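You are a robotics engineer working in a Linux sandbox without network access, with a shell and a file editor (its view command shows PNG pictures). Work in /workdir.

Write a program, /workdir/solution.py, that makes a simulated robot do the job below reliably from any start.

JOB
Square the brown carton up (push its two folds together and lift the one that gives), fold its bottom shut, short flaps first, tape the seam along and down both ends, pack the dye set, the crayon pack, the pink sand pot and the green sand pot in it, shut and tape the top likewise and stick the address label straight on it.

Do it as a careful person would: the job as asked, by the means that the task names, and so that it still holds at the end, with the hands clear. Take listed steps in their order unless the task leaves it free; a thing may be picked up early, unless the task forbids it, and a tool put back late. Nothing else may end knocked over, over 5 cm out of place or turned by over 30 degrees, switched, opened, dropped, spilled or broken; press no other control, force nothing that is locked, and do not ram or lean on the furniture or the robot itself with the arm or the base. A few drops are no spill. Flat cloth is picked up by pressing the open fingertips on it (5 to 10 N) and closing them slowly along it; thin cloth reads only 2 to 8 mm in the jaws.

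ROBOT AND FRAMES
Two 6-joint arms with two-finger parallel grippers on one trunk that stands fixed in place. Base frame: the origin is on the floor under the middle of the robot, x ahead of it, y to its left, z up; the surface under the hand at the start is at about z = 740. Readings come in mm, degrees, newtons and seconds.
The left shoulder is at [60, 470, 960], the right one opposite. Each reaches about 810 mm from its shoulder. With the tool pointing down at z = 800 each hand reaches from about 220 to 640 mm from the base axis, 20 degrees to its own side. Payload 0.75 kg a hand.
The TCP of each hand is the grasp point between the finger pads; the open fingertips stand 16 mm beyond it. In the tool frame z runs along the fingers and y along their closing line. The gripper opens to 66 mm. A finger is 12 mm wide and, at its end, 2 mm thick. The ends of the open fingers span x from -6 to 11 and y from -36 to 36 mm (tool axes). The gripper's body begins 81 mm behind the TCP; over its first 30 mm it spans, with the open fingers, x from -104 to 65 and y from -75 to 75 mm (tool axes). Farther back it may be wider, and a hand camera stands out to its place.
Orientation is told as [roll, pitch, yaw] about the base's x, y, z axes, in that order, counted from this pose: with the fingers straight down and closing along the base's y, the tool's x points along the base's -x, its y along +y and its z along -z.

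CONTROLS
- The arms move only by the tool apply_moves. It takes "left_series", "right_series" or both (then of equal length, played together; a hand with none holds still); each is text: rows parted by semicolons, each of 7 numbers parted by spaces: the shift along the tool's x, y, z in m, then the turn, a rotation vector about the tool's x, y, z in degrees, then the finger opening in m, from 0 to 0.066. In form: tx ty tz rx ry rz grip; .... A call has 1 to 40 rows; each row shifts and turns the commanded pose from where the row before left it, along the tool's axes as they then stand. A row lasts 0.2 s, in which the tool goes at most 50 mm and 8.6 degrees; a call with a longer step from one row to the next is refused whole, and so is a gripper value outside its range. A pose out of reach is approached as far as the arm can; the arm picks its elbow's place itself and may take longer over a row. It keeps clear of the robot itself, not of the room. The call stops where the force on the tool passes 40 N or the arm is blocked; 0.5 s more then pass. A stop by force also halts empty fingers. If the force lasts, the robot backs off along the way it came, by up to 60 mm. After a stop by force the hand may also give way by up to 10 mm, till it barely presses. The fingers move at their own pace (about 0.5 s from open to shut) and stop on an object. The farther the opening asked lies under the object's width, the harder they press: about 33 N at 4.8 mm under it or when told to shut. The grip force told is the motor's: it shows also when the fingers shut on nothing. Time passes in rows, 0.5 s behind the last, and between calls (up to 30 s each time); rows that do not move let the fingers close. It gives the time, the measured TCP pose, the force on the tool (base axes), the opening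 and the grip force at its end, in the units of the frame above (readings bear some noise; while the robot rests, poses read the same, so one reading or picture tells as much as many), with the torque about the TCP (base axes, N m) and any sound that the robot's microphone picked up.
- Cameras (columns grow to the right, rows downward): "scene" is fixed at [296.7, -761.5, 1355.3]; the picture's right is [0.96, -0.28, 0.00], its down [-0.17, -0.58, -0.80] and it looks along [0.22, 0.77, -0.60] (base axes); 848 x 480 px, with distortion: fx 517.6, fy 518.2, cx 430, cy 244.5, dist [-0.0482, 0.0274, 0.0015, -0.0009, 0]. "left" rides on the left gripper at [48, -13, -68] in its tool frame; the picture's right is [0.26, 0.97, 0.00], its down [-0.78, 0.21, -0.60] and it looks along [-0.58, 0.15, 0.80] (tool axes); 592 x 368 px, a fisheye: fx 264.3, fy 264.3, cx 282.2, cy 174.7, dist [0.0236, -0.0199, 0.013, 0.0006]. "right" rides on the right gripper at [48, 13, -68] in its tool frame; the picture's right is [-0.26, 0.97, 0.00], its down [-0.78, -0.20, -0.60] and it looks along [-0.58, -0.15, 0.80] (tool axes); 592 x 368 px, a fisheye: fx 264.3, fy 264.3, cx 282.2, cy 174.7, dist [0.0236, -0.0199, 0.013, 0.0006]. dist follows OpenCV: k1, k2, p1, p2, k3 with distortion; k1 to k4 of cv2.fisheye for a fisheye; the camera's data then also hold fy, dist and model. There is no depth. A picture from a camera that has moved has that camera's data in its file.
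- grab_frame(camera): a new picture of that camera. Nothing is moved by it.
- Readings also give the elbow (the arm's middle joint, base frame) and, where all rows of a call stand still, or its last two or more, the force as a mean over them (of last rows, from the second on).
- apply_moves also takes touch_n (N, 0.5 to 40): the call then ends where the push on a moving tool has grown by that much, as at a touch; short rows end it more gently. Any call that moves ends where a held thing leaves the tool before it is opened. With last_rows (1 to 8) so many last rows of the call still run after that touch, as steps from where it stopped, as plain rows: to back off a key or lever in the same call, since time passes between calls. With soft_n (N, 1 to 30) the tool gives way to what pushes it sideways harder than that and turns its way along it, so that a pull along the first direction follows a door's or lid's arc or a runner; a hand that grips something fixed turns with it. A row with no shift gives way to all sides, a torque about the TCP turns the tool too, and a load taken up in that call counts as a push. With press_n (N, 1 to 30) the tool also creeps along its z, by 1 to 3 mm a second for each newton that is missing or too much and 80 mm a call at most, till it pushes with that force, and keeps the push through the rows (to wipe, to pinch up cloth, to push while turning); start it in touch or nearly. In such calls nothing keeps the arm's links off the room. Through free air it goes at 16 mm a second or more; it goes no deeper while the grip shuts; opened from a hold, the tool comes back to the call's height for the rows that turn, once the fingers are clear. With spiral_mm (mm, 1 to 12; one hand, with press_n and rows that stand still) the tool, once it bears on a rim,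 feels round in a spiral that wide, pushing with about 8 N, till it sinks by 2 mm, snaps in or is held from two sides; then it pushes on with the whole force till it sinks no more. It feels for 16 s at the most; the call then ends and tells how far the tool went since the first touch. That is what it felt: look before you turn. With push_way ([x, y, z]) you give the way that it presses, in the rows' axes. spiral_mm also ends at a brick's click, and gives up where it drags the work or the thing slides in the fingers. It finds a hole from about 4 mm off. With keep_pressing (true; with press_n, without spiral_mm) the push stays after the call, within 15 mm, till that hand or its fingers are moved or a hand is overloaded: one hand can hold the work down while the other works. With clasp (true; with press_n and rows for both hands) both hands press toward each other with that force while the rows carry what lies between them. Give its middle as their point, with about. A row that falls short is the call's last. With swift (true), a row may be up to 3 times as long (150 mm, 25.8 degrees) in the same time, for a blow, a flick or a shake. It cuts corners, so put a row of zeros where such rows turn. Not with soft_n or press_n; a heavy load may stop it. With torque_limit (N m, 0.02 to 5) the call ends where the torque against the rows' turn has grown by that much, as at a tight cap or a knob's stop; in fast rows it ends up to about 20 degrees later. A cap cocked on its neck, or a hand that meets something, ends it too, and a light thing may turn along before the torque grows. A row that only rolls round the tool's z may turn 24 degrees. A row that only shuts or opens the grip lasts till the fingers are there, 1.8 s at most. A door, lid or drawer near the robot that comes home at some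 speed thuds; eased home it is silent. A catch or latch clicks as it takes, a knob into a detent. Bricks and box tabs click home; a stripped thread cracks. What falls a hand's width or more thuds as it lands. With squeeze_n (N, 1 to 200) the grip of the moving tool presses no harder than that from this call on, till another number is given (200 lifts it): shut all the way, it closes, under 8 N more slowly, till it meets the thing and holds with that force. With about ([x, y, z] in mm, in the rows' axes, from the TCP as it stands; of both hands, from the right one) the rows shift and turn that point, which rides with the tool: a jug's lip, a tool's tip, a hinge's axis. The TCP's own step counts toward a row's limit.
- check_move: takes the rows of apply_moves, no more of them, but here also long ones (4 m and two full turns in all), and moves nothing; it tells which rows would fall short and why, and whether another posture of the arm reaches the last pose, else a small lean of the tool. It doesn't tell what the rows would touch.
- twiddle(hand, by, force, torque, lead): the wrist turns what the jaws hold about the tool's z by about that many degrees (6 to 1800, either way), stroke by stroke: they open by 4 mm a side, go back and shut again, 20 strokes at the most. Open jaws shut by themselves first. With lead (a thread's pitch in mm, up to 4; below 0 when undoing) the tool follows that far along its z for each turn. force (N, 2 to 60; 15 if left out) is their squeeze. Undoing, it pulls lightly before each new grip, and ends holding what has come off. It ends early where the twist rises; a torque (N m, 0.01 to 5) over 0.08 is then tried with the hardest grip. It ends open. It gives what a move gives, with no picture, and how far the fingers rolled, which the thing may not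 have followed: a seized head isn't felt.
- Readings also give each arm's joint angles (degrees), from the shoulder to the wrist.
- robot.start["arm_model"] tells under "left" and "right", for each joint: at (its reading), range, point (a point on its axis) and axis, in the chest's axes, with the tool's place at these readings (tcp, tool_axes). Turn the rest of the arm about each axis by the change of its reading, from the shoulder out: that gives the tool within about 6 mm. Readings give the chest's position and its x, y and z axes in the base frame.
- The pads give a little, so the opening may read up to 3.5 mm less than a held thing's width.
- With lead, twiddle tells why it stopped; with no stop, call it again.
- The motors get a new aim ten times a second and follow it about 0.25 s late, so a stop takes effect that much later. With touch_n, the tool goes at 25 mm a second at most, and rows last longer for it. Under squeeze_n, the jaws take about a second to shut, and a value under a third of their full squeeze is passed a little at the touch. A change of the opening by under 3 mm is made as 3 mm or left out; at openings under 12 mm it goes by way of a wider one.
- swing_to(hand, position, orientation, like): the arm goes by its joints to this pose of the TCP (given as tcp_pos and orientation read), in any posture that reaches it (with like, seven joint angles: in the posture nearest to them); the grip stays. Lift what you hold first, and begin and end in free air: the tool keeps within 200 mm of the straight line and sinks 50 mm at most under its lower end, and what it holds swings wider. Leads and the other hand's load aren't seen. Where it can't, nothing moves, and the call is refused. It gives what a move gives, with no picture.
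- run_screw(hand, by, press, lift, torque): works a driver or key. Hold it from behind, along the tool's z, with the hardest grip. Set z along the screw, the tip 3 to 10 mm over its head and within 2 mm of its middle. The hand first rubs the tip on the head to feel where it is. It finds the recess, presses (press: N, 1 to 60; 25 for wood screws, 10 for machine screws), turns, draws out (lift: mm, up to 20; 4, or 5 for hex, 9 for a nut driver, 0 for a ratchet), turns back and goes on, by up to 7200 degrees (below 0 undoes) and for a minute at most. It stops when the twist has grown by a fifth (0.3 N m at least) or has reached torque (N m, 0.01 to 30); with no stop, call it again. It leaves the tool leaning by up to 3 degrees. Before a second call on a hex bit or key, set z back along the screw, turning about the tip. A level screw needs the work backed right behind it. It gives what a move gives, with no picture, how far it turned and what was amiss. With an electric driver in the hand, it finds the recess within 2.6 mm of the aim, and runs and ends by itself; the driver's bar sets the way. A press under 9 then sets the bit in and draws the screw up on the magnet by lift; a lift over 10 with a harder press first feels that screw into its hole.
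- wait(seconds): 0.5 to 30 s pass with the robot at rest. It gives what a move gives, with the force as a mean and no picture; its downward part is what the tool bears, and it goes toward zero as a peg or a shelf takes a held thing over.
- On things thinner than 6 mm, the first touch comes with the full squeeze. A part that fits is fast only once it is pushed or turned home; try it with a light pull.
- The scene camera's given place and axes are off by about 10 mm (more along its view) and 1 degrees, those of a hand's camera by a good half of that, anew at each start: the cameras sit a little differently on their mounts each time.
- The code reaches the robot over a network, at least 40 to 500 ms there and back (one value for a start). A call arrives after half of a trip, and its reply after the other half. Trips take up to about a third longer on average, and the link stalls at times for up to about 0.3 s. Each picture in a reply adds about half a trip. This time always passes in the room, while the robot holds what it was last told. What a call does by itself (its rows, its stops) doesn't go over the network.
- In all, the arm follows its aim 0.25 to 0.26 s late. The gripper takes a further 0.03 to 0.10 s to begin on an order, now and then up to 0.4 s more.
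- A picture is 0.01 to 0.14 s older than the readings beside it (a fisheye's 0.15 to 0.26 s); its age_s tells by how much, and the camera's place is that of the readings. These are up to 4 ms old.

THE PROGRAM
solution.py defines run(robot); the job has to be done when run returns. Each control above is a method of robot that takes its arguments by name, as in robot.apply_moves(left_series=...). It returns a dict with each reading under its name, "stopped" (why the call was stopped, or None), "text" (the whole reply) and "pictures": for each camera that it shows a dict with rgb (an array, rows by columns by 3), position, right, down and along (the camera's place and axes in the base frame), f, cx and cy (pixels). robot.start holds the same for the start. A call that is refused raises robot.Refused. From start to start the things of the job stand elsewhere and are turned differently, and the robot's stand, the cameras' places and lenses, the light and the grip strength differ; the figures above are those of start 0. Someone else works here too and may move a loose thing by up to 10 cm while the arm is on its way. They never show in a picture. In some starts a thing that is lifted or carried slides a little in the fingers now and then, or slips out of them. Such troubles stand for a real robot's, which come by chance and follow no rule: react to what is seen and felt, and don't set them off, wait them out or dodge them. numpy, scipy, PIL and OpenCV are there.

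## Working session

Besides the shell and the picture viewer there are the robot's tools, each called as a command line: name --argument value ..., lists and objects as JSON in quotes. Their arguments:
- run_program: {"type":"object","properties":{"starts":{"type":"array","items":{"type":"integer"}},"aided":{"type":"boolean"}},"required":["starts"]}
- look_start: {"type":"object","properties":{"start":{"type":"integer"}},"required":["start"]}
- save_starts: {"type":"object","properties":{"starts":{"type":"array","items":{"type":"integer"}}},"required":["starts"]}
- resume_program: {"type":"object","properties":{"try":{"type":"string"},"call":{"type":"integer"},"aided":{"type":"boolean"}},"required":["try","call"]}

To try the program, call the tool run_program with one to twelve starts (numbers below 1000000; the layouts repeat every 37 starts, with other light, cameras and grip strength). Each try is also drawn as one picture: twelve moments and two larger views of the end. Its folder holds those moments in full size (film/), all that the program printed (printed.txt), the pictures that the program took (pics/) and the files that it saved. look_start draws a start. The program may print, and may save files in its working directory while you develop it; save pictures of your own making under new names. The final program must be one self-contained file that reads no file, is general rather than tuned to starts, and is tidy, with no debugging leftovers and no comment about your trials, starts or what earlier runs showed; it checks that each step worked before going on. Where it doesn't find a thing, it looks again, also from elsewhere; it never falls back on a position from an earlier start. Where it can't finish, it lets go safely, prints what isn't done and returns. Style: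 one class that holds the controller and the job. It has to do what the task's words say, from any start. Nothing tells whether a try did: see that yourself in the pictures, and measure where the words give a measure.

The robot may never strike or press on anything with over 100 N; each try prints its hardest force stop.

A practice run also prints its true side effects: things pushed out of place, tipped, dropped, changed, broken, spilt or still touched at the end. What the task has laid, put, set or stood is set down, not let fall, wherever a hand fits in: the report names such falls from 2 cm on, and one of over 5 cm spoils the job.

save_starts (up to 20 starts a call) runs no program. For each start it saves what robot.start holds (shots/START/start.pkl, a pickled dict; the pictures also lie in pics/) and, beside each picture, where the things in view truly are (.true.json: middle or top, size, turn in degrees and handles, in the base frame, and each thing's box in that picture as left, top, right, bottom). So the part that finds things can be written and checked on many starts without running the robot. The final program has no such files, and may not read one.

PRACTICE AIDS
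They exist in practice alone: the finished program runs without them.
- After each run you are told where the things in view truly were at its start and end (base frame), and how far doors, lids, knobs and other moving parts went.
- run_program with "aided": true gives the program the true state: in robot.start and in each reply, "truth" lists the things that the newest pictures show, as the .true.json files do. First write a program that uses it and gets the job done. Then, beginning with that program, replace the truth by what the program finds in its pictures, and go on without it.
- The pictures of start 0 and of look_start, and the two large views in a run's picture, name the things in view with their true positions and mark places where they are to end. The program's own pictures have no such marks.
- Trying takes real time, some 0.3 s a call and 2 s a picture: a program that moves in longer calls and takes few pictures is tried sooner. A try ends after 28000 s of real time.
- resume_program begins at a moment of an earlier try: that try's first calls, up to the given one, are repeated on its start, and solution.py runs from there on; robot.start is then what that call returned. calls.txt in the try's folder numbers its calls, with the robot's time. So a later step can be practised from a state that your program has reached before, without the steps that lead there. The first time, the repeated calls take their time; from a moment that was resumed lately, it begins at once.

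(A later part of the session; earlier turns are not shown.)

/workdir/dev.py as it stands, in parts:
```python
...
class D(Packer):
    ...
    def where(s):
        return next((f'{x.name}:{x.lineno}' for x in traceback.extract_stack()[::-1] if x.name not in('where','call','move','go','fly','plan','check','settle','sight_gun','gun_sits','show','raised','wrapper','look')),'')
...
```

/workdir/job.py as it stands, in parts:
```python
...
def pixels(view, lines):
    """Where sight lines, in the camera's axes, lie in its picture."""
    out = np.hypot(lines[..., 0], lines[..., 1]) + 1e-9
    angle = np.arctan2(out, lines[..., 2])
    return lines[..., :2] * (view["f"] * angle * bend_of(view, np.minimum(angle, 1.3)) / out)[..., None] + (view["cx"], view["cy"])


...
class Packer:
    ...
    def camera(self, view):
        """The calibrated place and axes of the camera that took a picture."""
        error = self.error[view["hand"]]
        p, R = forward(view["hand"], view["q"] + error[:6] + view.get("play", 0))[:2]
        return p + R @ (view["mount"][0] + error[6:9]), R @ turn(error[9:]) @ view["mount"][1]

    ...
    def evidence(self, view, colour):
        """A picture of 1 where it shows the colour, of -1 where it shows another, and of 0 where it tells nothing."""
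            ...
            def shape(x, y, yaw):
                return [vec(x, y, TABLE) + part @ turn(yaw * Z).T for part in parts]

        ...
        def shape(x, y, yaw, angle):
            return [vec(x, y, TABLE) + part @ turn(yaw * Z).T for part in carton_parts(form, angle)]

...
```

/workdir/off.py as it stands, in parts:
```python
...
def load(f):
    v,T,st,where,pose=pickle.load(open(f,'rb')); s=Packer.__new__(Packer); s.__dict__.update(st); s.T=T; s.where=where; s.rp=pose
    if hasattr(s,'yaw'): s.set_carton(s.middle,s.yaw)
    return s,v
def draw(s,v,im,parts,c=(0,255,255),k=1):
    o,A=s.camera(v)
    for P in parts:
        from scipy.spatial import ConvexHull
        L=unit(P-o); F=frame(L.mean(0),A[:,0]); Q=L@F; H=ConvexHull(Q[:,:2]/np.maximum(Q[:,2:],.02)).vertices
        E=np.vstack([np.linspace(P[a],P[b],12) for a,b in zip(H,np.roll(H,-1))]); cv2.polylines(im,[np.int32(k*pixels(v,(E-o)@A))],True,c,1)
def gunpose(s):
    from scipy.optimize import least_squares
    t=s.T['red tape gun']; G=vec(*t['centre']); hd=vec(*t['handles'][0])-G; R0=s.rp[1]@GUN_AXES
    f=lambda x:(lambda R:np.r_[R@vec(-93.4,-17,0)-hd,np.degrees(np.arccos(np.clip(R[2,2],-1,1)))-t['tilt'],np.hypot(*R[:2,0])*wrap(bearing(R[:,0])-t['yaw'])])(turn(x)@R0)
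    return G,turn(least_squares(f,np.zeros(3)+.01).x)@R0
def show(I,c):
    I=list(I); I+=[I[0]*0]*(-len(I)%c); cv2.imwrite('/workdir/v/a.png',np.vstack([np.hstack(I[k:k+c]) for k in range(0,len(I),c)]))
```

```bash
cd /workdir && cat src/g_carton.py src/i_pack.py
```

```text
    # ------------------------------------------------------------------ the carton

    def set_carton(self, middle, yaw):
        self.middle, self.yaw = vec(*middle[:2], 0), yaw
        self.a, self.f = heading(yaw), heading(yaw + 90)

    def spot(self, u, v, z):
        return self.middle + u * self.a + v * self.f + z * Z

    def away(self, hand):
        return self.a if hand == "left" else -self.a

    def drag(self, flat, place):
        """Slides the flat carton toward a place under the fingertips, those of both hands if they reach it."""
        def on(hand, t, lift, push=0):
            swing, k = by * (t - .5), 1 if hand == "right" else -1
            p = flat["p"] + t * (place["p"] - flat["p"]) + k * spread * heading(swing - 90) + (10 + lift) * Z
            return goal(p, lean(heading(swing + 55 * k), 20), 66, -push * Z)

        hands, by = HANDS, np.clip(place["yaw"] - flat["yaw"], -45, 45)
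        spread = 97 / max(abs(cos(flat["yaw"] + by / 2)), .65)
        if not all(self.reaches("left", g["p"], g["R"]) for g in (on("left", t, 0) for t in (0, .5, 1))):
            hands, spread = HANDS[1:], 0
        self.fly(*[on(h, 0, 60) if h in hands else self.rest(h) for h in HANDS], over=900)
        self.move(**{h: [on(h, 0, 12), on(h, 0, 0, 3), on(h, 0, 0, 7)] for h in hands}, step=8, hold=1)
        self.move(**{h: [on(h, t, 0, 7) for t in (.25, .5, .75, 1)] for h in hands}, step=10, spin=3, hold=2)
        self.move(**{h: [on(h, 1, 15), on(h, 1, 80)] for h in hands}, step=15)
        self.set_carton(place["p"] - 75 * heading(flat["yaw"] + by), flat["yaw"] + by)

    def square_up(self):
        """Pushes the folds together, lifts the right one and holds the walls up till their creases have set, unless it slips."""
        a, near, far = self.a, self.spot(-110, 0, TABLE), self.spot(260, 0, TABLE)
        self.fly(goal(near - 10 * a + 55 * Z, lean(a, 30), 66), goal(far + 12 * a + 55 * Z, lean(-a, 42), 66), over=880)
        for _ in range(3):
            self.move(goal(near - 8 * a + 16 * Z), goal(far + 10 * a + 18 * Z), step=12)
            self.settle(*HANDS, tolerance=2.5)
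            self.move(goal(near - 7 * a + Z), goal(far + 9 * a + 2 * Z), step=4)
            heights = [self.pose(h)[0][2] for h in HANDS]
            on_top = [z > TABLE + 7.5 for z in heights]
            if not any(on_top):
                break
            near, far = near - 7 * on_top[0] * a, far + 7 * on_top[1] * a
        near[2], far[2] = heights
        self.check(max(heights) < TABLE + 9, "the fingers aren't on the table beside the folds")
        self.state["right"]["way"] = np.zeros(6)
        self.move([goal(near - 4 * a, push=-10 * Z), goal(push=8 * a - 10 * Z), goal(push=14 * a - 10 * Z)],
                  [goal(far, push=-2 * Z), goal(push=-10 * a - 2 * Z), goal(push=-20 * a - 2 * Z)], step=4)

        def fold(angle, **more):
            return goal(far + 150 * ((cos(angle) - 1) * a + sin(angle) * Z) - 3 * a - 7 * Z, **more)

        self.go("right", fold(12, push=-20 * a), step=4)
        if self.lack("right") < 22:
            self.move([goal(push=12 * a - 10 * Z), goal(push=8 * a - 8 * Z)], [fold(20, push=-13 * a), fold(30, push=-8 * a)], step=8)
            self.move(goal(push=6 * a - 3 * Z), [fold(40, push=-6 * a - 2 * Z), fold(50, push=-5 * a - 2 * Z)], step=10)
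            self.go("left", goal(near + 2 * a + 11 * Z, lean(a, 52), push=4 * a), spin=4)
            self.move(goal(near - 6 * a + 11 * Z), [fold(t) for t in np.linspace(58, 95, 5)], step=12)
            self.call("wait", seconds=10)
            self.go("right", *[fold(t, push=O) for t in np.linspace(87, 30, 6)], goal(fold(30)["p"] + 30 * a), step=15)
        self.move([goal(near - 20 * a + 40 * Z, push=O), goal(near - 50 * a + 200 * Z, lean(a, 30))],
                  [goal(push=O), goal(fold(30)["p"] + 50 * a + 150 * Z)])

    def stand_up(self, slant, middle, yaw):
        """Takes the open carton by its back bottom flap and stands it, bottom up, with its back wall where that will stay."""
        a, f, height = self.a, self.f, 5 + 150 * sin(slant)
        edge = self.spot(150 * cos(slant) - 50, -124, TABLE + height)

        def pitched(deg, swing=0):
            return turn(swing * Z) @ frame(cos(deg) * f - sin(deg) * Z, a) @ turn(-26 * Y)

        first = next((deg for deg in (35, 42) if self.reaches("right", edge, pitched(deg))), 49)
        self.fly(right=goal(edge + 7 * f + 80 * Z, pitched(first), 66), over=edge[2] + 110)
        self.go("right", goal(edge + 7 * f + 14 * Z), goal(edge + 28 * f), step=14)
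        start = edge + 34 * f + (first - 9) * Z
        self.go("right", goal(start, grip=0), step=8, hold=2)
        self.check(1 < self.opening("right") < 8, "the flap of the open carton isn't in the fingers")
        swing = yaw - self.yaw
        self.set_carton(middle, yaw)
        end, path = self.spot(-50, WIDE - 2, 0), []
        for t in np.linspace(.13, 1, 6):
            tip = 90 * t ** .7
            p = start + (end - start) * t
            p[2] = TABLE + 222 * sin(tip) + (start[2] - TABLE) * cos(tip) + 4
            path.append(goal(p, pitched(first + (90 - first) * t, swing * t)))
        self.go("right", *path, goal(end + 972 * Z), step=15, spin=4, hold=2)
        self.go("right", goal(grip=40), hold=1)
        self.go("right", goal(self.spot(10, WIDE - 2, 1018), lean(-self.a, 38)))

    def pinch(self, hand, u, v, rim, tilt, grip=50):
        """Holds a standing long flap, leaning to the hand's own side."""
        p = self.spot(u, v * (WIDE - 2), rim + 45)
        for R in (lean(self.away(hand), tilt + more) for more in (0, 5, 10, 15)):
            above = p - 60 * R[:, 2] / -R[2, 2]
            if self.reaches(hand, p, R) and self.reaches(hand, above, R):
                break
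        self.fly(**{hand: goal(above, R, grip)}, over=rim + 105)
        self.go(hand, goal(p), step=20)
        self.go(hand, goal(grip=0), hold=1)
        self.check(1 < self.opening(hand) < 8, "a long flap isn't in the fingers")

    def unpinch(self, hand):
        self.go(hand, goal(grip=40, push=O), hold=1)
        ahead = self.state[hand]["R"][:, 2]
        self.go(hand, goal(self.want(hand) + 55 * ahead / ahead[2]))

    def carry(self, middle, yaw):
        """Slides the carton, which the right hand holds by a flap, to another place."""
        swing = turn((yaw - self.yaw) * Z)
        self.go("right", goal(middle + swing @ (self.want("right") - self.middle), swing @ self.state["right"]["R"]), step=10, spin=3)
        self.set_carton(middle, yaw)

    def on_flap(self, end, rim, angle, along=44, off=5, push=0, v=30):
        """A waypoint off the outside of the short flap at the left (-1) or right end, folded by an angle."""
        outside = cos(angle) * end * self.a + sin(angle) * Z
        p = self.spot(end * (110 - along * sin(angle)), v, rim - 7 + along * cos(angle))
        return goal(p + off * outside, push=-push * outside)

    def strain(self):
        """By how much the hands lack their places relative to each other."""
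        return size(self.pose("left")[0] - self.want("left") - self.pose("right")[0] + self.want("right"))

    def lock_square(self, shift):
        """Carries the slanting walls against two fingers, which square them, and folds the first flap between the long ones."""
        def on(*numbers):
            return self.on_flap(-1, rim, *numbers, v=17)

        rim, a, angles = RIM["bottom"], heading(SEAM), (0, 20, 40, 60, 80, 102)
        self.pinch("right", 20, 1, rim, 30, 32)
        self.carry(self.station + shift * a, SEAM)
        self.set_carton(self.station, SEAM)
        self.fly(goal(on(0, 105, 36)["p"], lean(a, 50), 36), over=rim + 105)
        self.go("left", on(0, 60, 30), step=20)
        self.move(on(0, 60, 10, 2), goal(self.want("right") - shift * a, push=-3 * a), step=8)
        for push in (4, 6, 8):
            self.move([on(t, 60 - t / 9, 3, push * (1 - t / 200)) for t in angles], [goal(push=-push * cos(t / 1.5) * a) for t in angles], step=7)
            self.call("wait", seconds=4)
            folded = self.pose("left")[0][2] - self.want("left")[2] < 17
            self.move([on(55, 54, 12), on(10, 110) if folded else on(0, 62, 15)], goal(push=O), step=20)
            if folded:
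                return
        raise RuntimeError("the walls don't come square")

    def fold_short(self, hand, rim):
        """Folds the short flap on the hand's side well past level and holds it there till its crease has set."""
        end = -1 if hand == "left" else 1
        R = lean(self.f, 10)
        self.fly(**{hand: goal(self.on_flap(end, rim, 0, 105, 36)["p"], R, 0)}, over=rim + 105)
        self.go(hand, self.on_flap(end, rim, 0, 58, 36), step=20)
        self.go(hand, *[self.on_flap(end, rim, t, max(44, 58 - t / 7), push=t / 30) for t in (0, 25, 55, 85, 115, 140, 158)], step=8)
        self.call("wait", seconds=9)
        self.check(self.lack(hand) < 24, "a short flap doesn't fold")
        self.go(hand, self.on_flap(end, rim, 130), self.on_flap(end, rim, 100), self.on_flap(end, rim, 60, 50, 15),
                self.on_flap(end, rim, 20, 110), step=20)

    def fold_long(self, rim):
        """Folds both long flaps, each against the other hand's hold, and leaves the left hand pressing across the seam."""
        def sweep(*stations):
            self.move([goal(push=-18 * Z - .8 * n * f) for _, _, n in stations],
                      [goal(front + d * f + z * Z, push=n * f - max(5 - n, 0) * Z) for d, z, n in stations], step=8)

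        a, f = self.a, self.f
        back, front, held = self.spot(-80, 77, rim - 2), self.spot(-12, -77, rim - 2), not self.creased
        if held:
            self.pinch("right", -15, -1, rim, 38)
            self.go("right", goal(push=2 * f - 6 * Z))
        self.fly(goal(back + 35 * f + 105 * Z, lean(a, 48), 0), over=rim + 105)
        self.go("left", goal(back + 32 * f + 55 * Z), step=20)
        self.go("left", *[goal(back - d * f + z * Z, push=-n * f - (5 - n) * Z)
                          for d, z, n in ((0, 54, 3), (22, 50, 5), (38, 36, 3), (45, 18, 1), (46, 3, 0))], step=8)
        self.check(self.wait_for(lambda: self.lack("left") < 20, 9), "the back flap doesn't fold")
        self.creased = True
        self.go("left", goal(back - 40 * f + 2 * Z, lean(a, 24)), goal(push=-18 * Z))
        if held:
            self.unpinch("right")
        else:
            self.fly(right=goal(front - 35 * f + 98 * Z, lean(-a, 43)), over=rim + 105)
        self.go("right", goal(front - 35 * f + 98 * Z, grip=0), goal(front - 30 * f + 58 * Z), step=20)
        sweep((0, 58, 3), (25, 55, 5), (42, 44, 4))
        for push in (7, 10):
            if self.strain() > 16:
                sweep((44, 46, push), (46, 40, push))
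                self.call("wait", seconds=2)
        sweep((53, 26, 2), (51, 3, 0))
        self.go("right", goal(push=-10 * Z))
        self.call("wait", seconds=6)
        self.check(self.lack("right") < 20 and self.strain() < 26, "the front flap doesn't fold")
        self.go("right", goal(self.want("right") + 60 * Z, push=O), goal(self.spot(60, -150, rim + 150)))
        self.go("left", goal(self.want("left") + 65 * Z, push=O), step=15)

    def hold_shut(self, rim):
        """Presses both long flaps down with the left hand's open fingers, one on each side of the seam."""
        p = self.spot(-80, 0, rim)
        self.fly(goal(p + 68 * Z, lean(self.a, 24), 66), over=rim + 60)
        self.settle("left")
        self.go("left", goal(p + 2 * Z, push=-8 * Z), goal(push=-16 * Z), step=10)
        self.check(abs(self.pose("left")[0][2] - rim) < 12, "the long flaps aren't down")

    def fold_shorts(self, rim):
        self.pinch("left", -70, 1, rim, 45)
        if self.opening("right") < 8:
            self.unpinch("right")
        self.fold_short("right", rim)
        self.pinch("right", 62, 1, rim, 38)
        self.unpinch("left")
        self.fold_short("left", rim)
        self.unpinch("right")

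    def shut(self, side):
        """Folds one side of the carton shut, short flaps first."""
        form = ("standing", 88) if side == "bottom" else ("open", 0)
        self.persist(lambda: self.fold_shorts(RIM[side]), 3, lambda: self.find_carton(*form))
        self.creased = False
        self.persist(lambda: self.fold_long(RIM[side]), 3, lambda: self.find_carton(*form))

    # ------------------------------------------------------------------ the goods

    def turn_over(self, middle):
        """Clasps the carton by its end walls, rolls it over in the air and sets it on its taped bottom at middle."""
        start, end = 850, RIM["bottom"] + TABLE - 850

        def both(off, z, tilt, roll, push=0):
            ways = self.a, -self.a
            return [goal(self.middle - (LONG + off) * w + z * Z,
                         turn(tilt * np.cross(Z, w)) @ turn((roll - 15) * self.a) @ frame(w, Z), 66, push * w) for w in ways]

        self.fly(*both(45, 900, 35, 0), over=960)
        self.move(*both(15, start, 12, 0), step=15)
        self.settle(*HANDS, tolerance=2.5)
        self.move(*zip(both(2, start, 12, 0, 2), both(2, start, 12, 0, 9)), step=5, hold=1)
        self.move(*both(2, start + 30, 8, 0, 9), step=10, spin=3)
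        self.set_carton(self.middle, SEAM)
        self.move(*both(2, 925, 0, 0, 9), step=10, spin=3)
        self.check(max(map(self.lack, HANDS)) < 20, "the carton isn't between the hands")
        self.move(*zip(*[both(2, 925, 0, roll, 9) for roll in range(30, 181, 30)]), spin=5)
        self.set_carton(middle, SEAM)
        self.move(*zip(both(2, 925, 0, 180, 9), both(2, end + 50, 4, 180, 9), both(2, end + 12, 10, 180, 9)), step=12, spin=3)
        self.move(*zip(both(2, end - 1, 12, 180, 9), both(2, end - 1, 12, 180, 3), both(18, end + 3, 15, 180)), step=5)
        self.move(*zip(both(25, end + 50, 24, 180), both(60, 930, 40, 180)))

    def others(self, *names):
        return [thing for name, thing in self.things.items() if name not in names]

    def outline(self, u, height, margin):
        """The block that the carton takes up, shifted along its seam."""
        return block(self.spot(u, 0, TABLE), self.yaw, (2 * (LONG + margin), 2 * (WIDE + margin), height - TABLE))

    def grip_on(self, name, thing, grip, lift=0):
        """A waypoint with the open fingers round a thing's upper sides.

        The grip tells which way the hand leans from the thing's own, by how much, how far ahead of its middle, and how much aside.
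        """
        angle, tilt, shift, roll = grip
        way, height = heading(thing["yaw"] + angle), max(thing["dims"][2] - (19 if "pot" in name else 17), 8.5)
        return goal(thing["p"] + shift * way + (height + lift) * Z, turn(roll * way) @ lean(way, tilt), 66)

    def best_grip(self, name, thing, obstacles, *choices):
        """The ease, the hand and the grip of the best way to take a thing, among the given tilts, shifts and rolls."""
        return max((self.ease(hand, obstacles, self.grip_on(name, thing, grip), self.grip_on(name, thing, grip, 65))
                    - (abs(grip[1] - 20) + 2 * abs(grip[2]) * (len(choices[1]) > 1) + 8 * abs(grip[3])) / 20 - 3 * (hand == "right"), hand, grip)
                   for hand, grip in product(HANDS, product(range(0, 360, 20 if "pot" in name else 180), *choices)))

    def packing_grip(self, name, thing):
        gone = list(STOWED)[:list(STOWED).index(name) + 1]
        return self.best_grip(name, thing, self.others(*gone) + [self.open_carton], STOWED[name][4:5], STOWED[name][5:], (0,))

    def parking_grip(self, name, thing):
        more = [(0,), (0,)] if "pot" in name else [(-36, -20, 0, 20, 36), (-14, 0, 14)]
        return self.best_grip(name, thing, self.others(name), (8, 18, 28, 40), *more)

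    def holds(self, hand):
        return self.opening(hand) > 15 and self.state[hand]["grip"] == 0

    def bring(self, hand, end, over):
        """Carries what a hand holds to a waypoint at which it stands."""
        self.check(self.holds(hand), "the thing isn't in the fingers")
        self.fly(**{hand: self.raised(hand, goal(end["p"], end["R"]), over)}, over=over, step=25)
        self.go(hand, goal(end["p"] + 30 * Z), step=20)
        self.check(self.holds(hand), "the thing isn't in the fingers")
        self.set_down(hand, end["p"])

    def transfer(self, name, hand, grip, end):
        """Takes a thing up and lets go of it at the waypoint end. Tells whether it got there; if not, finds it anew."""
        def pose(thing, lift=65, back=0):
            lying = {**thing, "yaw": yaw + ("pot" not in name) * wrap(thing["yaw"] - yaw, 180)}
            return self.grip_on(name, lying, grip - vec(0, 0, back, 0), lift)

        def carry():
            self.go(hand, pose(found), pose(found, 40), pose(found, 0), step=10)
            self.check(self.lack(hand) < 10, f"the fingers don't get round the {name}")
            self.ease_off(hand)
            self.go(hand, goal(grip=0), hold=1)
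            self.go(hand, goal(pose(found, 60)["p"]), step=12)
            self.bring(hand, end, over)

        yaw, over = self.things[name]["yaw"], 943 if "carton" in self.things else 865
        behind = next((back for back in (55, 30) if "pot" not in name
                       and self.ease(hand, self.others(name), pose(self.things[name], 65, back)) > -3), 0)
        found = self.hover(hand, name, lambda thing: pose(thing, 65, behind), 950)
        if not found:
            return False
        there = self.attempt(carry)
        if not there and self.holds(hand):
            self.attempt(lambda: self.bring(hand, pose(found, 0), over))
        elif "carton" in self.things:
            there = gap(vec(self.want(hand) * (1, 1, 0) + TABLE * Z), [self.things["carton"]]) < -20 or there
        self.go(hand, goal(grip=62), hold=1)
        self.go(hand, self.raised(hand, self.state[hand], over), step=20)
        if not there:
            self.search(hand, name)
        return there

    def park(self, name, zones):
        """Moves a thing to a free place outside the zones, from which it can be packed. The right hand only passes it on to the left."""
        def handy(place):
            ease, taker, _ = (self.packing_grip if hand == "left" else self.parking_grip)(name, place)
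            return ease - 8 * (taker == "right" == hand)

        ease, hand, grip = self.parking_grip(name, self.things[name])
        self.check(ease > -20, f"no hand gets at the {name}")
        others, found, best = self.others(name), [], (-np.inf, 0, None)
        for x, y, swing in product(np.arange(max(self.edges[0] + 45, 255), 690, 20), np.arange(self.edges[1] - 42, -20, -20), (0, -40, 40)):
            place = block(vec(x, y, TABLE), bearing(vec(x, y, 0) - MIRROR[hand] * SHOULDER) + swing - grip[0], GOODS[name])
            points = corners(place, 3)
            room = min(gap(points, others) - 18, gap(points, zones if hand == "left" else zones[:1]) - 8,
                       self.edges[1] - points[:, 1].max(), points[:, 0].min() - self.edges[0])
            far = size((place["p"] - MIRROR["left"] * SHOULDER)[:2]) - (330 if "pot" in name else 460)
            if room > 0:
                found.append((min(room, 14) - abs(far) / 20 - abs(swing) / 20, len(found), place))
        for _, i, place in sorted(found)[::-1]:
            ease = self.ease(hand, others, self.grip_on(name, place, grip), self.grip_on(name, place, grip, 65))
            best = max(best, (min(ease, handy(place)) if ease > 0 else ease, i, place))
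            if best[0] > 8:
                break
        self.check(best[0] > 0, f"there is no room for the {name}")
        if self.transfer(name, hand, grip, self.grip_on(name, best[2], grip)):
            self.things[name] = best[2]

    def stowed(self, name):
        """The waypoint at which a thing is let go in the carton, clear of the short flaps' sweep."""
        u, v, base, way, tilt, shift = STOWED[name]
        place = block(self.spot(u, v, TABLE + base), self.yaw, GOODS[name])
        return {**self.grip_on(name, place, (90 * way, tilt, shift, 0)), "R": turn(-u / 4 * self.f) @ lean(way * self.f, tilt)}

    def pack(self, name):
        """Puts a thing in its place in the carton, by way of a handier place if it needs one."""
        for _ in range(8):
            ease, hand, grip = self.packing_grip(name, self.things[name])
            if ease < -3:
                self.park(name, [self.open_carton])
            elif self.transfer(name, hand, grip, self.stowed(name)):
                del self.things[name]
                return
        raise RuntimeError(f"the {name} isn't in the carton")

    def shove(self, hand, distance):
        """Pushes the packed carton along its seam, away from a hand, with its open fingers."""
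        way = self.away(hand)
        p = self.spot(0, 0, 800) - (LONG + 5) * way
        self.fly(**{hand: goal(p - 25 * way + 125 * Z, lean(way, 28), 66)}, over=930)
        self.go(hand, goal(p - 20 * way), step=20)
        self.go(hand, goal(p), goal(p + distance * way, push=2 * way), step=8)
        self.go(hand, goal(p + (distance - 25) * way, push=O), goal(p + (distance - 30) * way + 130 * Z), step=20)
        self.set_carton(self.middle + distance * way, self.yaw)

    # ------------------------------------------------------------------ the label

    def edgewise(self, p, way, dip, side, slew, grip):
        """A waypoint with one finger over the other, on a plane that dips toward way, and slewed in that plane."""
        return goal(p, frame(cos(dip) * way - sin(dip) * Z, side * np.cross(Z, way)) @ turn(slew * Y), grip)

    def peel(self, label, dip, *hold):
        """The waypoints by which a finger scoops up the label's overhanging end till the other meets it, and peels it off."""
        way = heading(label["yaw"] + 90)
        crease = label["p"] + 75 * Z - 19 * way
        ahead, up = cos(dip) * way - sin(dip) * Z, sin(dip) * way + cos(dip) * Z
        scoop = [(crease - 38 * (cos(t * dip) * way - sin(t * dip) * Z) + 21 * ahead + 17 * (1 - t) * up, 34 * (1 - t)) for t in (0, .5, 1)]
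        first, last = scoop[0][0] - 3 * Z, scoop[2][0]
        path = [(first - 25 * way + 70 * Z, 34), (first - 25 * way, 34), (first, 34), *scoop[1:],
                (last - 20 * way + 20 * Z, 0), (last - 40 * way + 110 * Z, 0)]
        return [self.edgewise(p, way, dip, *hold, grip) for p, grip in path]

    def on_label(self, hand, back, up, hold=None, grip=0):
        """A waypoint over the label's place, back from the end that the hand lays first: its own, or that of the other hand."""
        way = self.away(hand)
        p = self.spot(0, -33, RIM["top"] + up) + (57 - back) * way
        return self.edgewise(p, way, 55, *hold, grip) if hold else goal(p, lean(-way, 42), 44)

    def label_ease(self, distance, hand, dip, *hold):
        """How well a hand peels the label off, once it has pushed the carton away by a distance, and lays it."""
        path = self.peel(self.things["label"], dip, *hold)
        carton = self.outline(distance * self.away(hand) @ self.a, RIM["top"] + 3, 8)
        return min(self.ease(hand, self.others("label") + [carton], *path[:3], path[-1]) + dip / 10,
                   self.ease(hand, self.others(), *[self.on_label(hand, *at, hold) for at in ((38, 110), (84, 15), (170, 80))]) + 2,
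                   self.ease(OTHER[hand], [], *[self.on_label(hand, *at) for at in ((19, 0), (104, 60))]) + 6,
                   8 * gap(corners(carton, 9), self.others()) + 64) - abs(hold[1]) / 8 - distance / 40 - 3 * (distance > 0)

    def take_label(self):
        """Peels the label off its feeder, with the carton pushed out of the way meanwhile if need be. Gives the hand and how it holds."""
        distance, hand, dip, *hold = how = max(product((0, 50, 100, 150), HANDS, (55, 48, 40, 32), (1, -1), range(-45, 46, 15)),
                                               key=lambda how: self.label_ease(*how))
        self.check(self.label_ease(*how) > -30, "no hand gets at the label")
        waiting = self.on_label(hand, 200, 150, hold)
        if distance:
            self.shove(hand, distance)
        self.check(any(self.hover(hand, "label", lambda label: self.peel(label, dip, *hold)[0], 960) for _ in range(2)),
                   "the label isn't on its feeder")
        path = self.peel(self.things["label"], dip, *hold)
        self.go(hand, path[1], step=15)
        self.settle(hand)
        self.go(hand, path[2], step=5)
        self.go(hand, *path[3:5], step=3, hold=3)
        self.go(hand, *path[5:], step=8)
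        if distance:
            self.fly(**{hand: waiting}, over=waiting["p"][2])
            self.shove(OTHER[hand], distance)
            self.find_carton("top", hands=[OTHER[hand]])
        return hand, hold

    def stick_label(self):
        """Lays the label along the front top flap, far end first; the other hand holds it down and presses it on."""
        def lay(back, up, grip=0):
            return self.on_label(hand, back, up, hold, grip)

        def press(back):
            self.go(other, goal(self.want(other) + 12 * Z, push=O), self.on_label(hand, back, 12), step=12)
            self.go(other, {**self.on_label(hand, back, 1), "push": -4 * Z}, goal(push=-9 * Z), step=4, hold=1)

        hand, hold = self.take_label()
        other = OTHER[hand]
        self.fly(**{hand: lay(38, 110), other: self.on_label(hand, -90, 80)}, over=RIM["top"] + 125)
        self.settle(hand)
        self.go(hand, lay(38, 80), lay(58, 52), lay(76, 30), lay(84, 15), step=6)
        self.go(other, self.on_label(hand, 10, 15), step=15)
        self.settle(other)
        press(19)
        press(50)
        self.go(hand, lay(86, 15, 12), hold=2)
        self.go(hand, lay(102, 9, 12), lay(135, 12, 12), lay(170, 80, 12), step=5)
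        for back in (70, 86, 104):
            press(back)
        self.go(other, goal(self.want(other) + 60 * Z, push=O), step=15)

    def label(self):
        """Sticks the label on and looks whether it sits straight; tries anew if it has stayed on its feeder."""
        def shape(u, v, yaw):
            return [self.spot(u, v, RIM["top"]) + box(-57, 57, -38, 38, 0, 1) @ turn((self.yaw + yaw) * Z).T]

        for _ in range(3):
            self.find_carton("top")
            if not self.attempt(self.stick_label):
                self.let_go()
            views = self.look_at(self.spot(0, 0, RIM["top"] - 40))
            (_, _, yaw), share, _ = self.fit(views, "white", shape, (0, -33, 0), (2, 2, 1))
            if share > .2:
                return self.check(abs(yaw) < 12, "the label isn't straight")
            self.check(self.locate(views, "label", 25), "the label is neither on the carton nor on its feeder")
        raise RuntimeError("the label doesn't come off its feeder")
```

```bash
cd /workdir && sed -n '/def take_gun/,/def spin_carton/p' src_083/h_tape.py
```

```text
    def take_gun(self):
        """Takes the tape gun by its handle, so that the butt rests against the hand."""
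        gun = self.find_gun()
        self.go("right", self.over_gun(gun, 70, 0, 28, 46), self.over_gun(gun, 0, 0, 28, 46), step=18)
        self.ease_off("right")
        self.go("right", goal(grip=0), hold=1)
        self.check_gun()
        self.lever["right"], self.gun_home = GUN_AXES @ ROLLER, self.gun_home or gun
        self.fly(right=goal(self.want("right") + 170 * Z, self.state["right"]["R"], push=3 * Z), step=15)
        self.check_gun()

    def check_gun(self):
        self.check(18 < self.opening("right") < 24.5, "the tape gun doesn't sit in the fingers")

    def sight_gun(self):
        """Measures with the left hand's camera where the roller sits in the right hand's grip."""
        self.check_gun()
        p, R = self.pose("right")
        (u, w), share = self.fit([self.look("left")], "tape", lambda u, w: [
            p + (part + (u, ROLLER[1], w)) @ (R @ GUN_AXES).T for part in TAPE], ROLLER[::2], (2, 2))
        self.lever["right"] = GUN_AXES @ vec(u, ROLLER[1], w)
        self.check(share > .55 and abs(u - ROLLER[0]) < 16 and abs(w - ROLLER[2]) < 25, "the tape gun has slid in the fingers")

    def put_gun(self):
        """Lays the tape gun where it belongs, drawing it backward so that it comes to lie flat even if it droops."""
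        G = turn(self.gun_home["yaw"] * Z)
        R, back = G @ GUN_AXES.T, -G[:, 0]
        p = self.gun_home["p"] + G @ vec(134 - (GUN_AXES.T @ self.lever["right"])[0], -17, 11)
        self.fly(right=goal(p + 190 * Z - 40 * back, R, push=3 * Z), over=self.want("right")[2] + 1 if self.unsure else None, step=25, spin=5)
        self.go("right", goal(p + 40 * Z - 8 * back), step=20)
        self.set_down("right", p)
        self.things["tape gun"] = self.gun_home

    def leave_gun(self):
        """Puts the tape gun down if the hand still has it, and takes the hand up."""
        for _ in range(2):
            if self.holds("right") and self.attempt(self.put_gun):
                break
        self.go("right", goal(grip=46, push=O), hold=1)
        self.lever["right"] = O
        self.fly(right=self.raised("right", self.state["right"], 960))

    def restore_gun(self):
        """Sees to it that the tape gun lies as it lay."""
        for _ in range(4):
            gun = self.find_gun()
            if size(gun["p"] - self.gun_home["p"]) < 25 and abs(wrap(gun["yaw"] - self.gun_home["yaw"])) < 15:
                return
            self.persist(self.take_gun, 3)
            self.leave_gun()
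        raise RuntimeError("the tape gun isn't back in its place")

    def gun_at(self, u, z, pitch, push=O, v=0):
        """A waypoint with the roller's axis over the seam's line and the gun pitched down from a."""
        along, side = cos(pitch) * self.a - sin(pitch) * Z, np.cross(self.a, Z)
        R = np.column_stack([along, np.cross(side, along), side]) @ GUN_AXES.T
        return goal(self.spot(u, v, z) - R @ self.lever["right"], R, push=push + 2 * Z)

    def dab(self, u, z, pitch, way):
        """Presses the roller on harder and harder till the tape is heard to take. Gives how far in it was aimed."""
        self.heard = ""
        for depth in range(0, 25, 3):
            self.go("right", self.gun_at(u + depth * way @ self.a, z + depth * way[2], pitch, min(depth, 4) * way), step=4)
            if "rip" in self.heard:
                break
        self.check("rip" in self.heard, "the tape doesn't take")
        return depth

    def top_pitch(self, u, rim):
        """The gun's pitch on the top: clear of the left hand, but with the wrist well bent."""
        for pitch in range(104 if u > 50 else 116, 90, -2):
            q = self.solve("right", *map(self.gun_at(u, rim + 12, pitch).get, "pR"), bend=1)
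            if q is not None and q[4] > 24 and -110 < q[3] < 0:
                break
        return pitch

    def tape_half(self, rim):
        """Tapes the right end wall and the seam from there past its middle, while the left hand holds the carton."""
        at, pitch = self.gun_at, self.top_pitch(103, rim)
        self.fly(right=at(150, rim + 25, pitch), step=25, spin=5, hold=2)
        self.sight_gun()
        self.fly(right=at(205, rim + 45, 152), bend=-1, step=25, spin=5)
        self.check_gun()
        self.move(goal(push=3 * self.a - 16 * Z), [at(165, rim - 26, 158), at(138, rim - 30, 158)], step=14)
        self.check_gun()
        self.settle("right")
        self.dab(128, rim - 30, 158, -self.a)
        self.move(goal(push=-16 * Z), [at(150, rim - 25, 158), at(152, rim + 30, 150)], step=12)
        self.fly(right=at(130, rim + 42, pitch), spin=5)
        self.check_gun()
        self.go("right", at(103, rim + 36, pitch), at(103, rim + 22, pitch), step=8)
        self.settle("right")
        height = rim + 14 - self.dab(103, rim + 14, pitch, -Z)
        for u in (72, 42, 12, -18):
            self.heard, pitch = "", self.top_pitch(u, rim)
            self.go("right", at(u, height, pitch, -4 * Z, 3), step=6)
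            for _ in range(3):
                if "rip" not in self.heard:
                    height -= 2
                    self.go("right", *[at(u + back, height, pitch, -4 * Z, 3) for back in (35, 0)], step=6)
            self.check("rip" in self.heard, "the tape doesn't run")
        self.heard = ""
        self.go("right", at(-16, rim + 45, pitch), step=10)
        self.fly(right=at(-6, rim + 52, 154), bend=-1, spin=5)
        self.fly(right=at(205, rim + 70, 154), bend=-1, spin=5, hold=2)
        self.check("snap" in self.heard, "the tape isn't cut")

    def spin_carton(self, rim, by):
```

```bash
cd /workdir && ./lg2 085_start9 168 222 170; ls runs/085_start9/*.pkl | head -40 | xargs -n1 basename | tr '\n' ' '
```

```text
[170|374] hold_shut:952 l 329,180,1035 e -1,-0,2 g66 F5  
[171|376] hold_shut:952 l 368,75,985 e 1,-1,3 g66 F7   | 377,-2,864 y-76 t90 bbf53 fbf53 lbf95 lw87 rbf94
[172|377] hold_shut:953 l 365,78,978 e -2,1,-4 g66 F2  
[173|379] hold_shut:953 l 368,77,985 e 1,1,3 g66 F6  
[174|380] hold_shut:953 l 365,75,981 e -2,-1,-1 g66 F2  
[175|382] hold_shut:954 l 367,76,917 e 1,-1,1 g64 F22   | 378,-2,864 y-76 t90 bbf90 fbf90 lbf95 lw87 rbf94
[176|384] hover:724 r 330,-199,1030 e -0,1,-3 g66 F2  
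[177|387] hover:724 r 337,-530,887 e -1,3,-1 g66 F3  
   SEEN tape gun [ 452.  -499.5    9. ] err [ 8.  -3.5 -1. ] 0.70
[179|393] take_gun:1040 r 414,-522,819 e 1,1,1 g46 F4  
[180|395] take_gun:1041 r 413,-523,747 e -0,0,-1 g46 F4  
[181|396] take_gun:1043 r 414,-523,747 e 1,0,-1 g22 F4  
[182|398] take_gun:1046 r 414,-520,812 e 1,2,-1 g22 F9  roller 549,82,-75 RO 175,-26,27 
[183|406] tape_half:1125 r 453,-374,819 e -2,2,-1 g22 F7  roller 196,10,-68 RO 183,-26,26 
[184|412] tape_half:1125 r 488,-356,1015 e -2,1,-3 g22 F10  roller 191,-9,49 RO 183,-32,31 
   LEVER [180. -33.  28.] 0.51  roller 191,-9,49 RO 183,-32,31
TROUBLE 185 the tape gun has slid in the fingers ['sight_gun:130', 'sight_gun:1059']
[187|413] put_gun:1069 r 488,-356,1016 e -2,1,-2 g22 F9  roller 191,-9,49 RO 183,-32,31 
[188|419] put_gun:1069 r 455,-374,819 e 0,1,-1 g22 F9  roller 197,11,-68 RO 183,-27,27 
[189|426] put_gun:1071 r 429,-519,822 e -0,2,1 g22 F5  roller 554,96,-64 RO 175,-28,27 
[190|427] put_gun:1072 r 417,-521,792 e 0,1,1 g22 F1  roller 552,84,-95 RO 175,-27,26 
[191|429] set_down:446 r 405,-521,748 e -4,3,-3 g22 F1  roller 551,73,-141 RO 175,-28,26 
[192|431] leave_gun:1082 r 405,-522,748 e -4,2,-3 g46 F4  roller 551,73,-144 RO 175,-25,22 
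[193|433] leave_gun:1084 r 410,-522,902 e 1,1,2 g46 F3  
[194|435] let_go:1472 l 367,75,917 e 0,-1,2 g65 F10 r 411,-523,903 e 1,1,3 g66 F3  
[195|436] let_go:1473 l 367,75,956 e 1,-1,0 g66 F4 r 409,-523,942 e 0,0,2 g66 F4   | 380,-2,864 y-76 t90 bbf53 fbf53 lbf95 lw87 rbf93
[196|438] let_go:1474 l 367,75,1023 e -0,-1,3 g66 F4 r 410,-521,1022 e 1,2,2 g66 F3  
[197|445] let_go:1474 l 401,330,1003 e 1,0,3 g66 F3 r 398,-328,1000 e -2,2,-0 g66 F2  
[198|446] look_at:734 l 401,331,1002 e 1,1,2 g66 F2 r 398,-328,999 e -2,2,-1 g66 F3  
[199|449] look_at:734 l 334,188,1034 e -1,-1,1 g66 F3 r 334,-191,1033 e -1,1,0 g66 F3  
   CARTON bottom guess [385.   -1.5 -76.8] seen [387.   -2.5 -76.8  34. ] err [ 7.5  0.  -0.8] share 0.88 380,-2,864 y-76 t90 bbf53 fbf53 lbf95 lw87 rbf93
[202|451] hold_shut:952 l 333,188,1033 e -2,-0,0 g66 F2  
[203|453] hold_shut:952 l 369,75,983 e 0,-0,1 g66 F5  
[204|456] hold_shut:954 l 367,75,916 e -1,0,1 g64 F22   | 379,-2,864 y-76 t90 bbf90 fbf90 lbf95 lw87 rbf93
[205|457] hover:724 r 333,-191,1033 e -2,1,-0 g66 F2  
[206|460] hover:724 r 339,-534,887 e -0,1,-1 g66 F2  
   SEEN tape gun [ 441.5 -496.5    9. ] err [ 6.5 -1.5  0. ] 0.72
[208|466] take_gun:1040 r 402,-519,819 e -1,1,1 g46 F5  
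[209|468] take_gun:1041 r 402,-518,747 e -1,1,-1 g46 F4  
[210|469] take_gun:1043 r 402,-519,747 e -1,0,-1 g22 F4  
[211|471] take_gun:1046 r 403,-518,812 e 0,2,-1 g22 F8  roller 543,74,-75 RO 177,-25,27 
[212|479] tape_half:1125 r 456,-375,820 e -0,2,0 g22 F6  roller 196,12,-67 RO 184,-27,26 
[213|484] tape_half:1125 r 490,-358,1015 e -2,0,-3 g22 F8  roller 192,-3,44 RO 186,-28,26 
   LEVER [184.5 -33.   21. ] 0.49  roller 192,-3,44 RO 186,-28,26
TROUBLE 214 the tape gun has slid in the fingers ['sight_gun:130', 'sight_gun:1059']
[216|486] put_gun:1069 r 489,-358,1014 e -2,0,-4 g22 F8  roller 192,-3,44 RO 186,-28,25 
[217|489] put_gun:1069 r 513,-359,938 e 56,17,118 g0 F2 stopped in row 6 (right hand): the held thing left the tool; the commanded pose is now the measured one roller 126
TROUBLE 217 stopped in row 6 (right hand): the held thing left the tool; the commanded pose is now the measured  ['put_gun:1069']
[219|490] leave_gun:1082 r 513,-359,939 e 0,-0,0 g46 F2  roller 126,-17,-154 RO 287,129,-32  | 380,-2,864 y-76 t90 bbf89 fbf89 lbf95 lw87 rbf93
[220|491] leave_gun:1084 r 513,-359,939 e 0,-0,0 g46 F1   | 380,-2,864 y-76 t90 bbf88 fbf88 lbf95 lw87 rbf93
[221|493] let_go:1472 l 368,75,918 e -0,-0,1 g65 F6 r 513,-359,939 e 0,-0,0 g66 F2  
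[222|494] let_go:1473 l 368,77,955 e 0,1,-3 g66 F3 r 514,-360,978 e 1,-0,-1 g66 F3   | 380,-2,864 y-76 t90 bbf53 fbf53 lbf95 lw87 rbf93
032_left.pkl 044_left.pkl 056_left.pkl 068_left.pkl 069_right.pkl 077_left.pkl 078_right.pkl 096_left.pkl 097_right.pkl 107_left.pkl 108_right.pkl 168_left.pkl 169_right.pkl 178_right.pkl 185_left.pkl 200_left.pkl 201_right.pkl 207_right.pkl 214_left.pkl 229_right.pkl 232_right.pkl 235_right.pkl 238_right.pkl 251_right.pkl 254_right.pkl 257_right.pkl 260_right.pkl 263_left.pkl 264_right.pkl 270_right.pkl 278_left.pkl 293_left.pkl 294_right.pkl 300_right.pkl 307_left.pkl 322_left.pkl 323_right.pkl 330_right.pkl 337_left.pkl 352_left.pkl 
```

```bash
cd /workdir && export OMP_NUM_THREADS=1 && cat > t.py <<'E'
from off import *
I=[]
for run in ('085_start9','085_start12','085_start15','085_start22','085_start20','085_start0'):
    for f in sorted(glob.glob(f'runs/{run}/*_left.pkl')):
        s,v=load(f)
        if not s.where.startswith('tape_half'): continue
        G,R=gunpose(s); p,T=s.rp
        im=cv2.resize(v['rgb'][...,::-1].copy(),None,fx=3,fy=3,interpolation=cv2.INTER_CUBIC)
        ev=s.evidence(v,'tape'); e=cv2.resize(np.uint8((ev+1)*127),None,fx=3,fy=3,interpolation=cv2.INTER_NEAREST); e=cv2.cvtColor(e,cv2.COLOR_GRAY2BGR)
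        draw(s,v,e,[G+(P+vec(141,-50,0))@R.T for P in TAPE],(0,0,255),3)
        o,A=s.camera(v); c=(3*pixels(v,(G+R@vec(80,0,0)-o)@A)).astype(int)
        x0=np.clip(c[0]-150,0,im.shape[1]-300); y0=np.clip(c[1]-200,0,im.shape[0]-400)
        I.append(np.vstack([im[y0:y0+400,x0:x0+300],e[y0:y0+400,x0:x0+300]])); break
show(I,6)
E
python3 t.py
```

```text
(no output)
```

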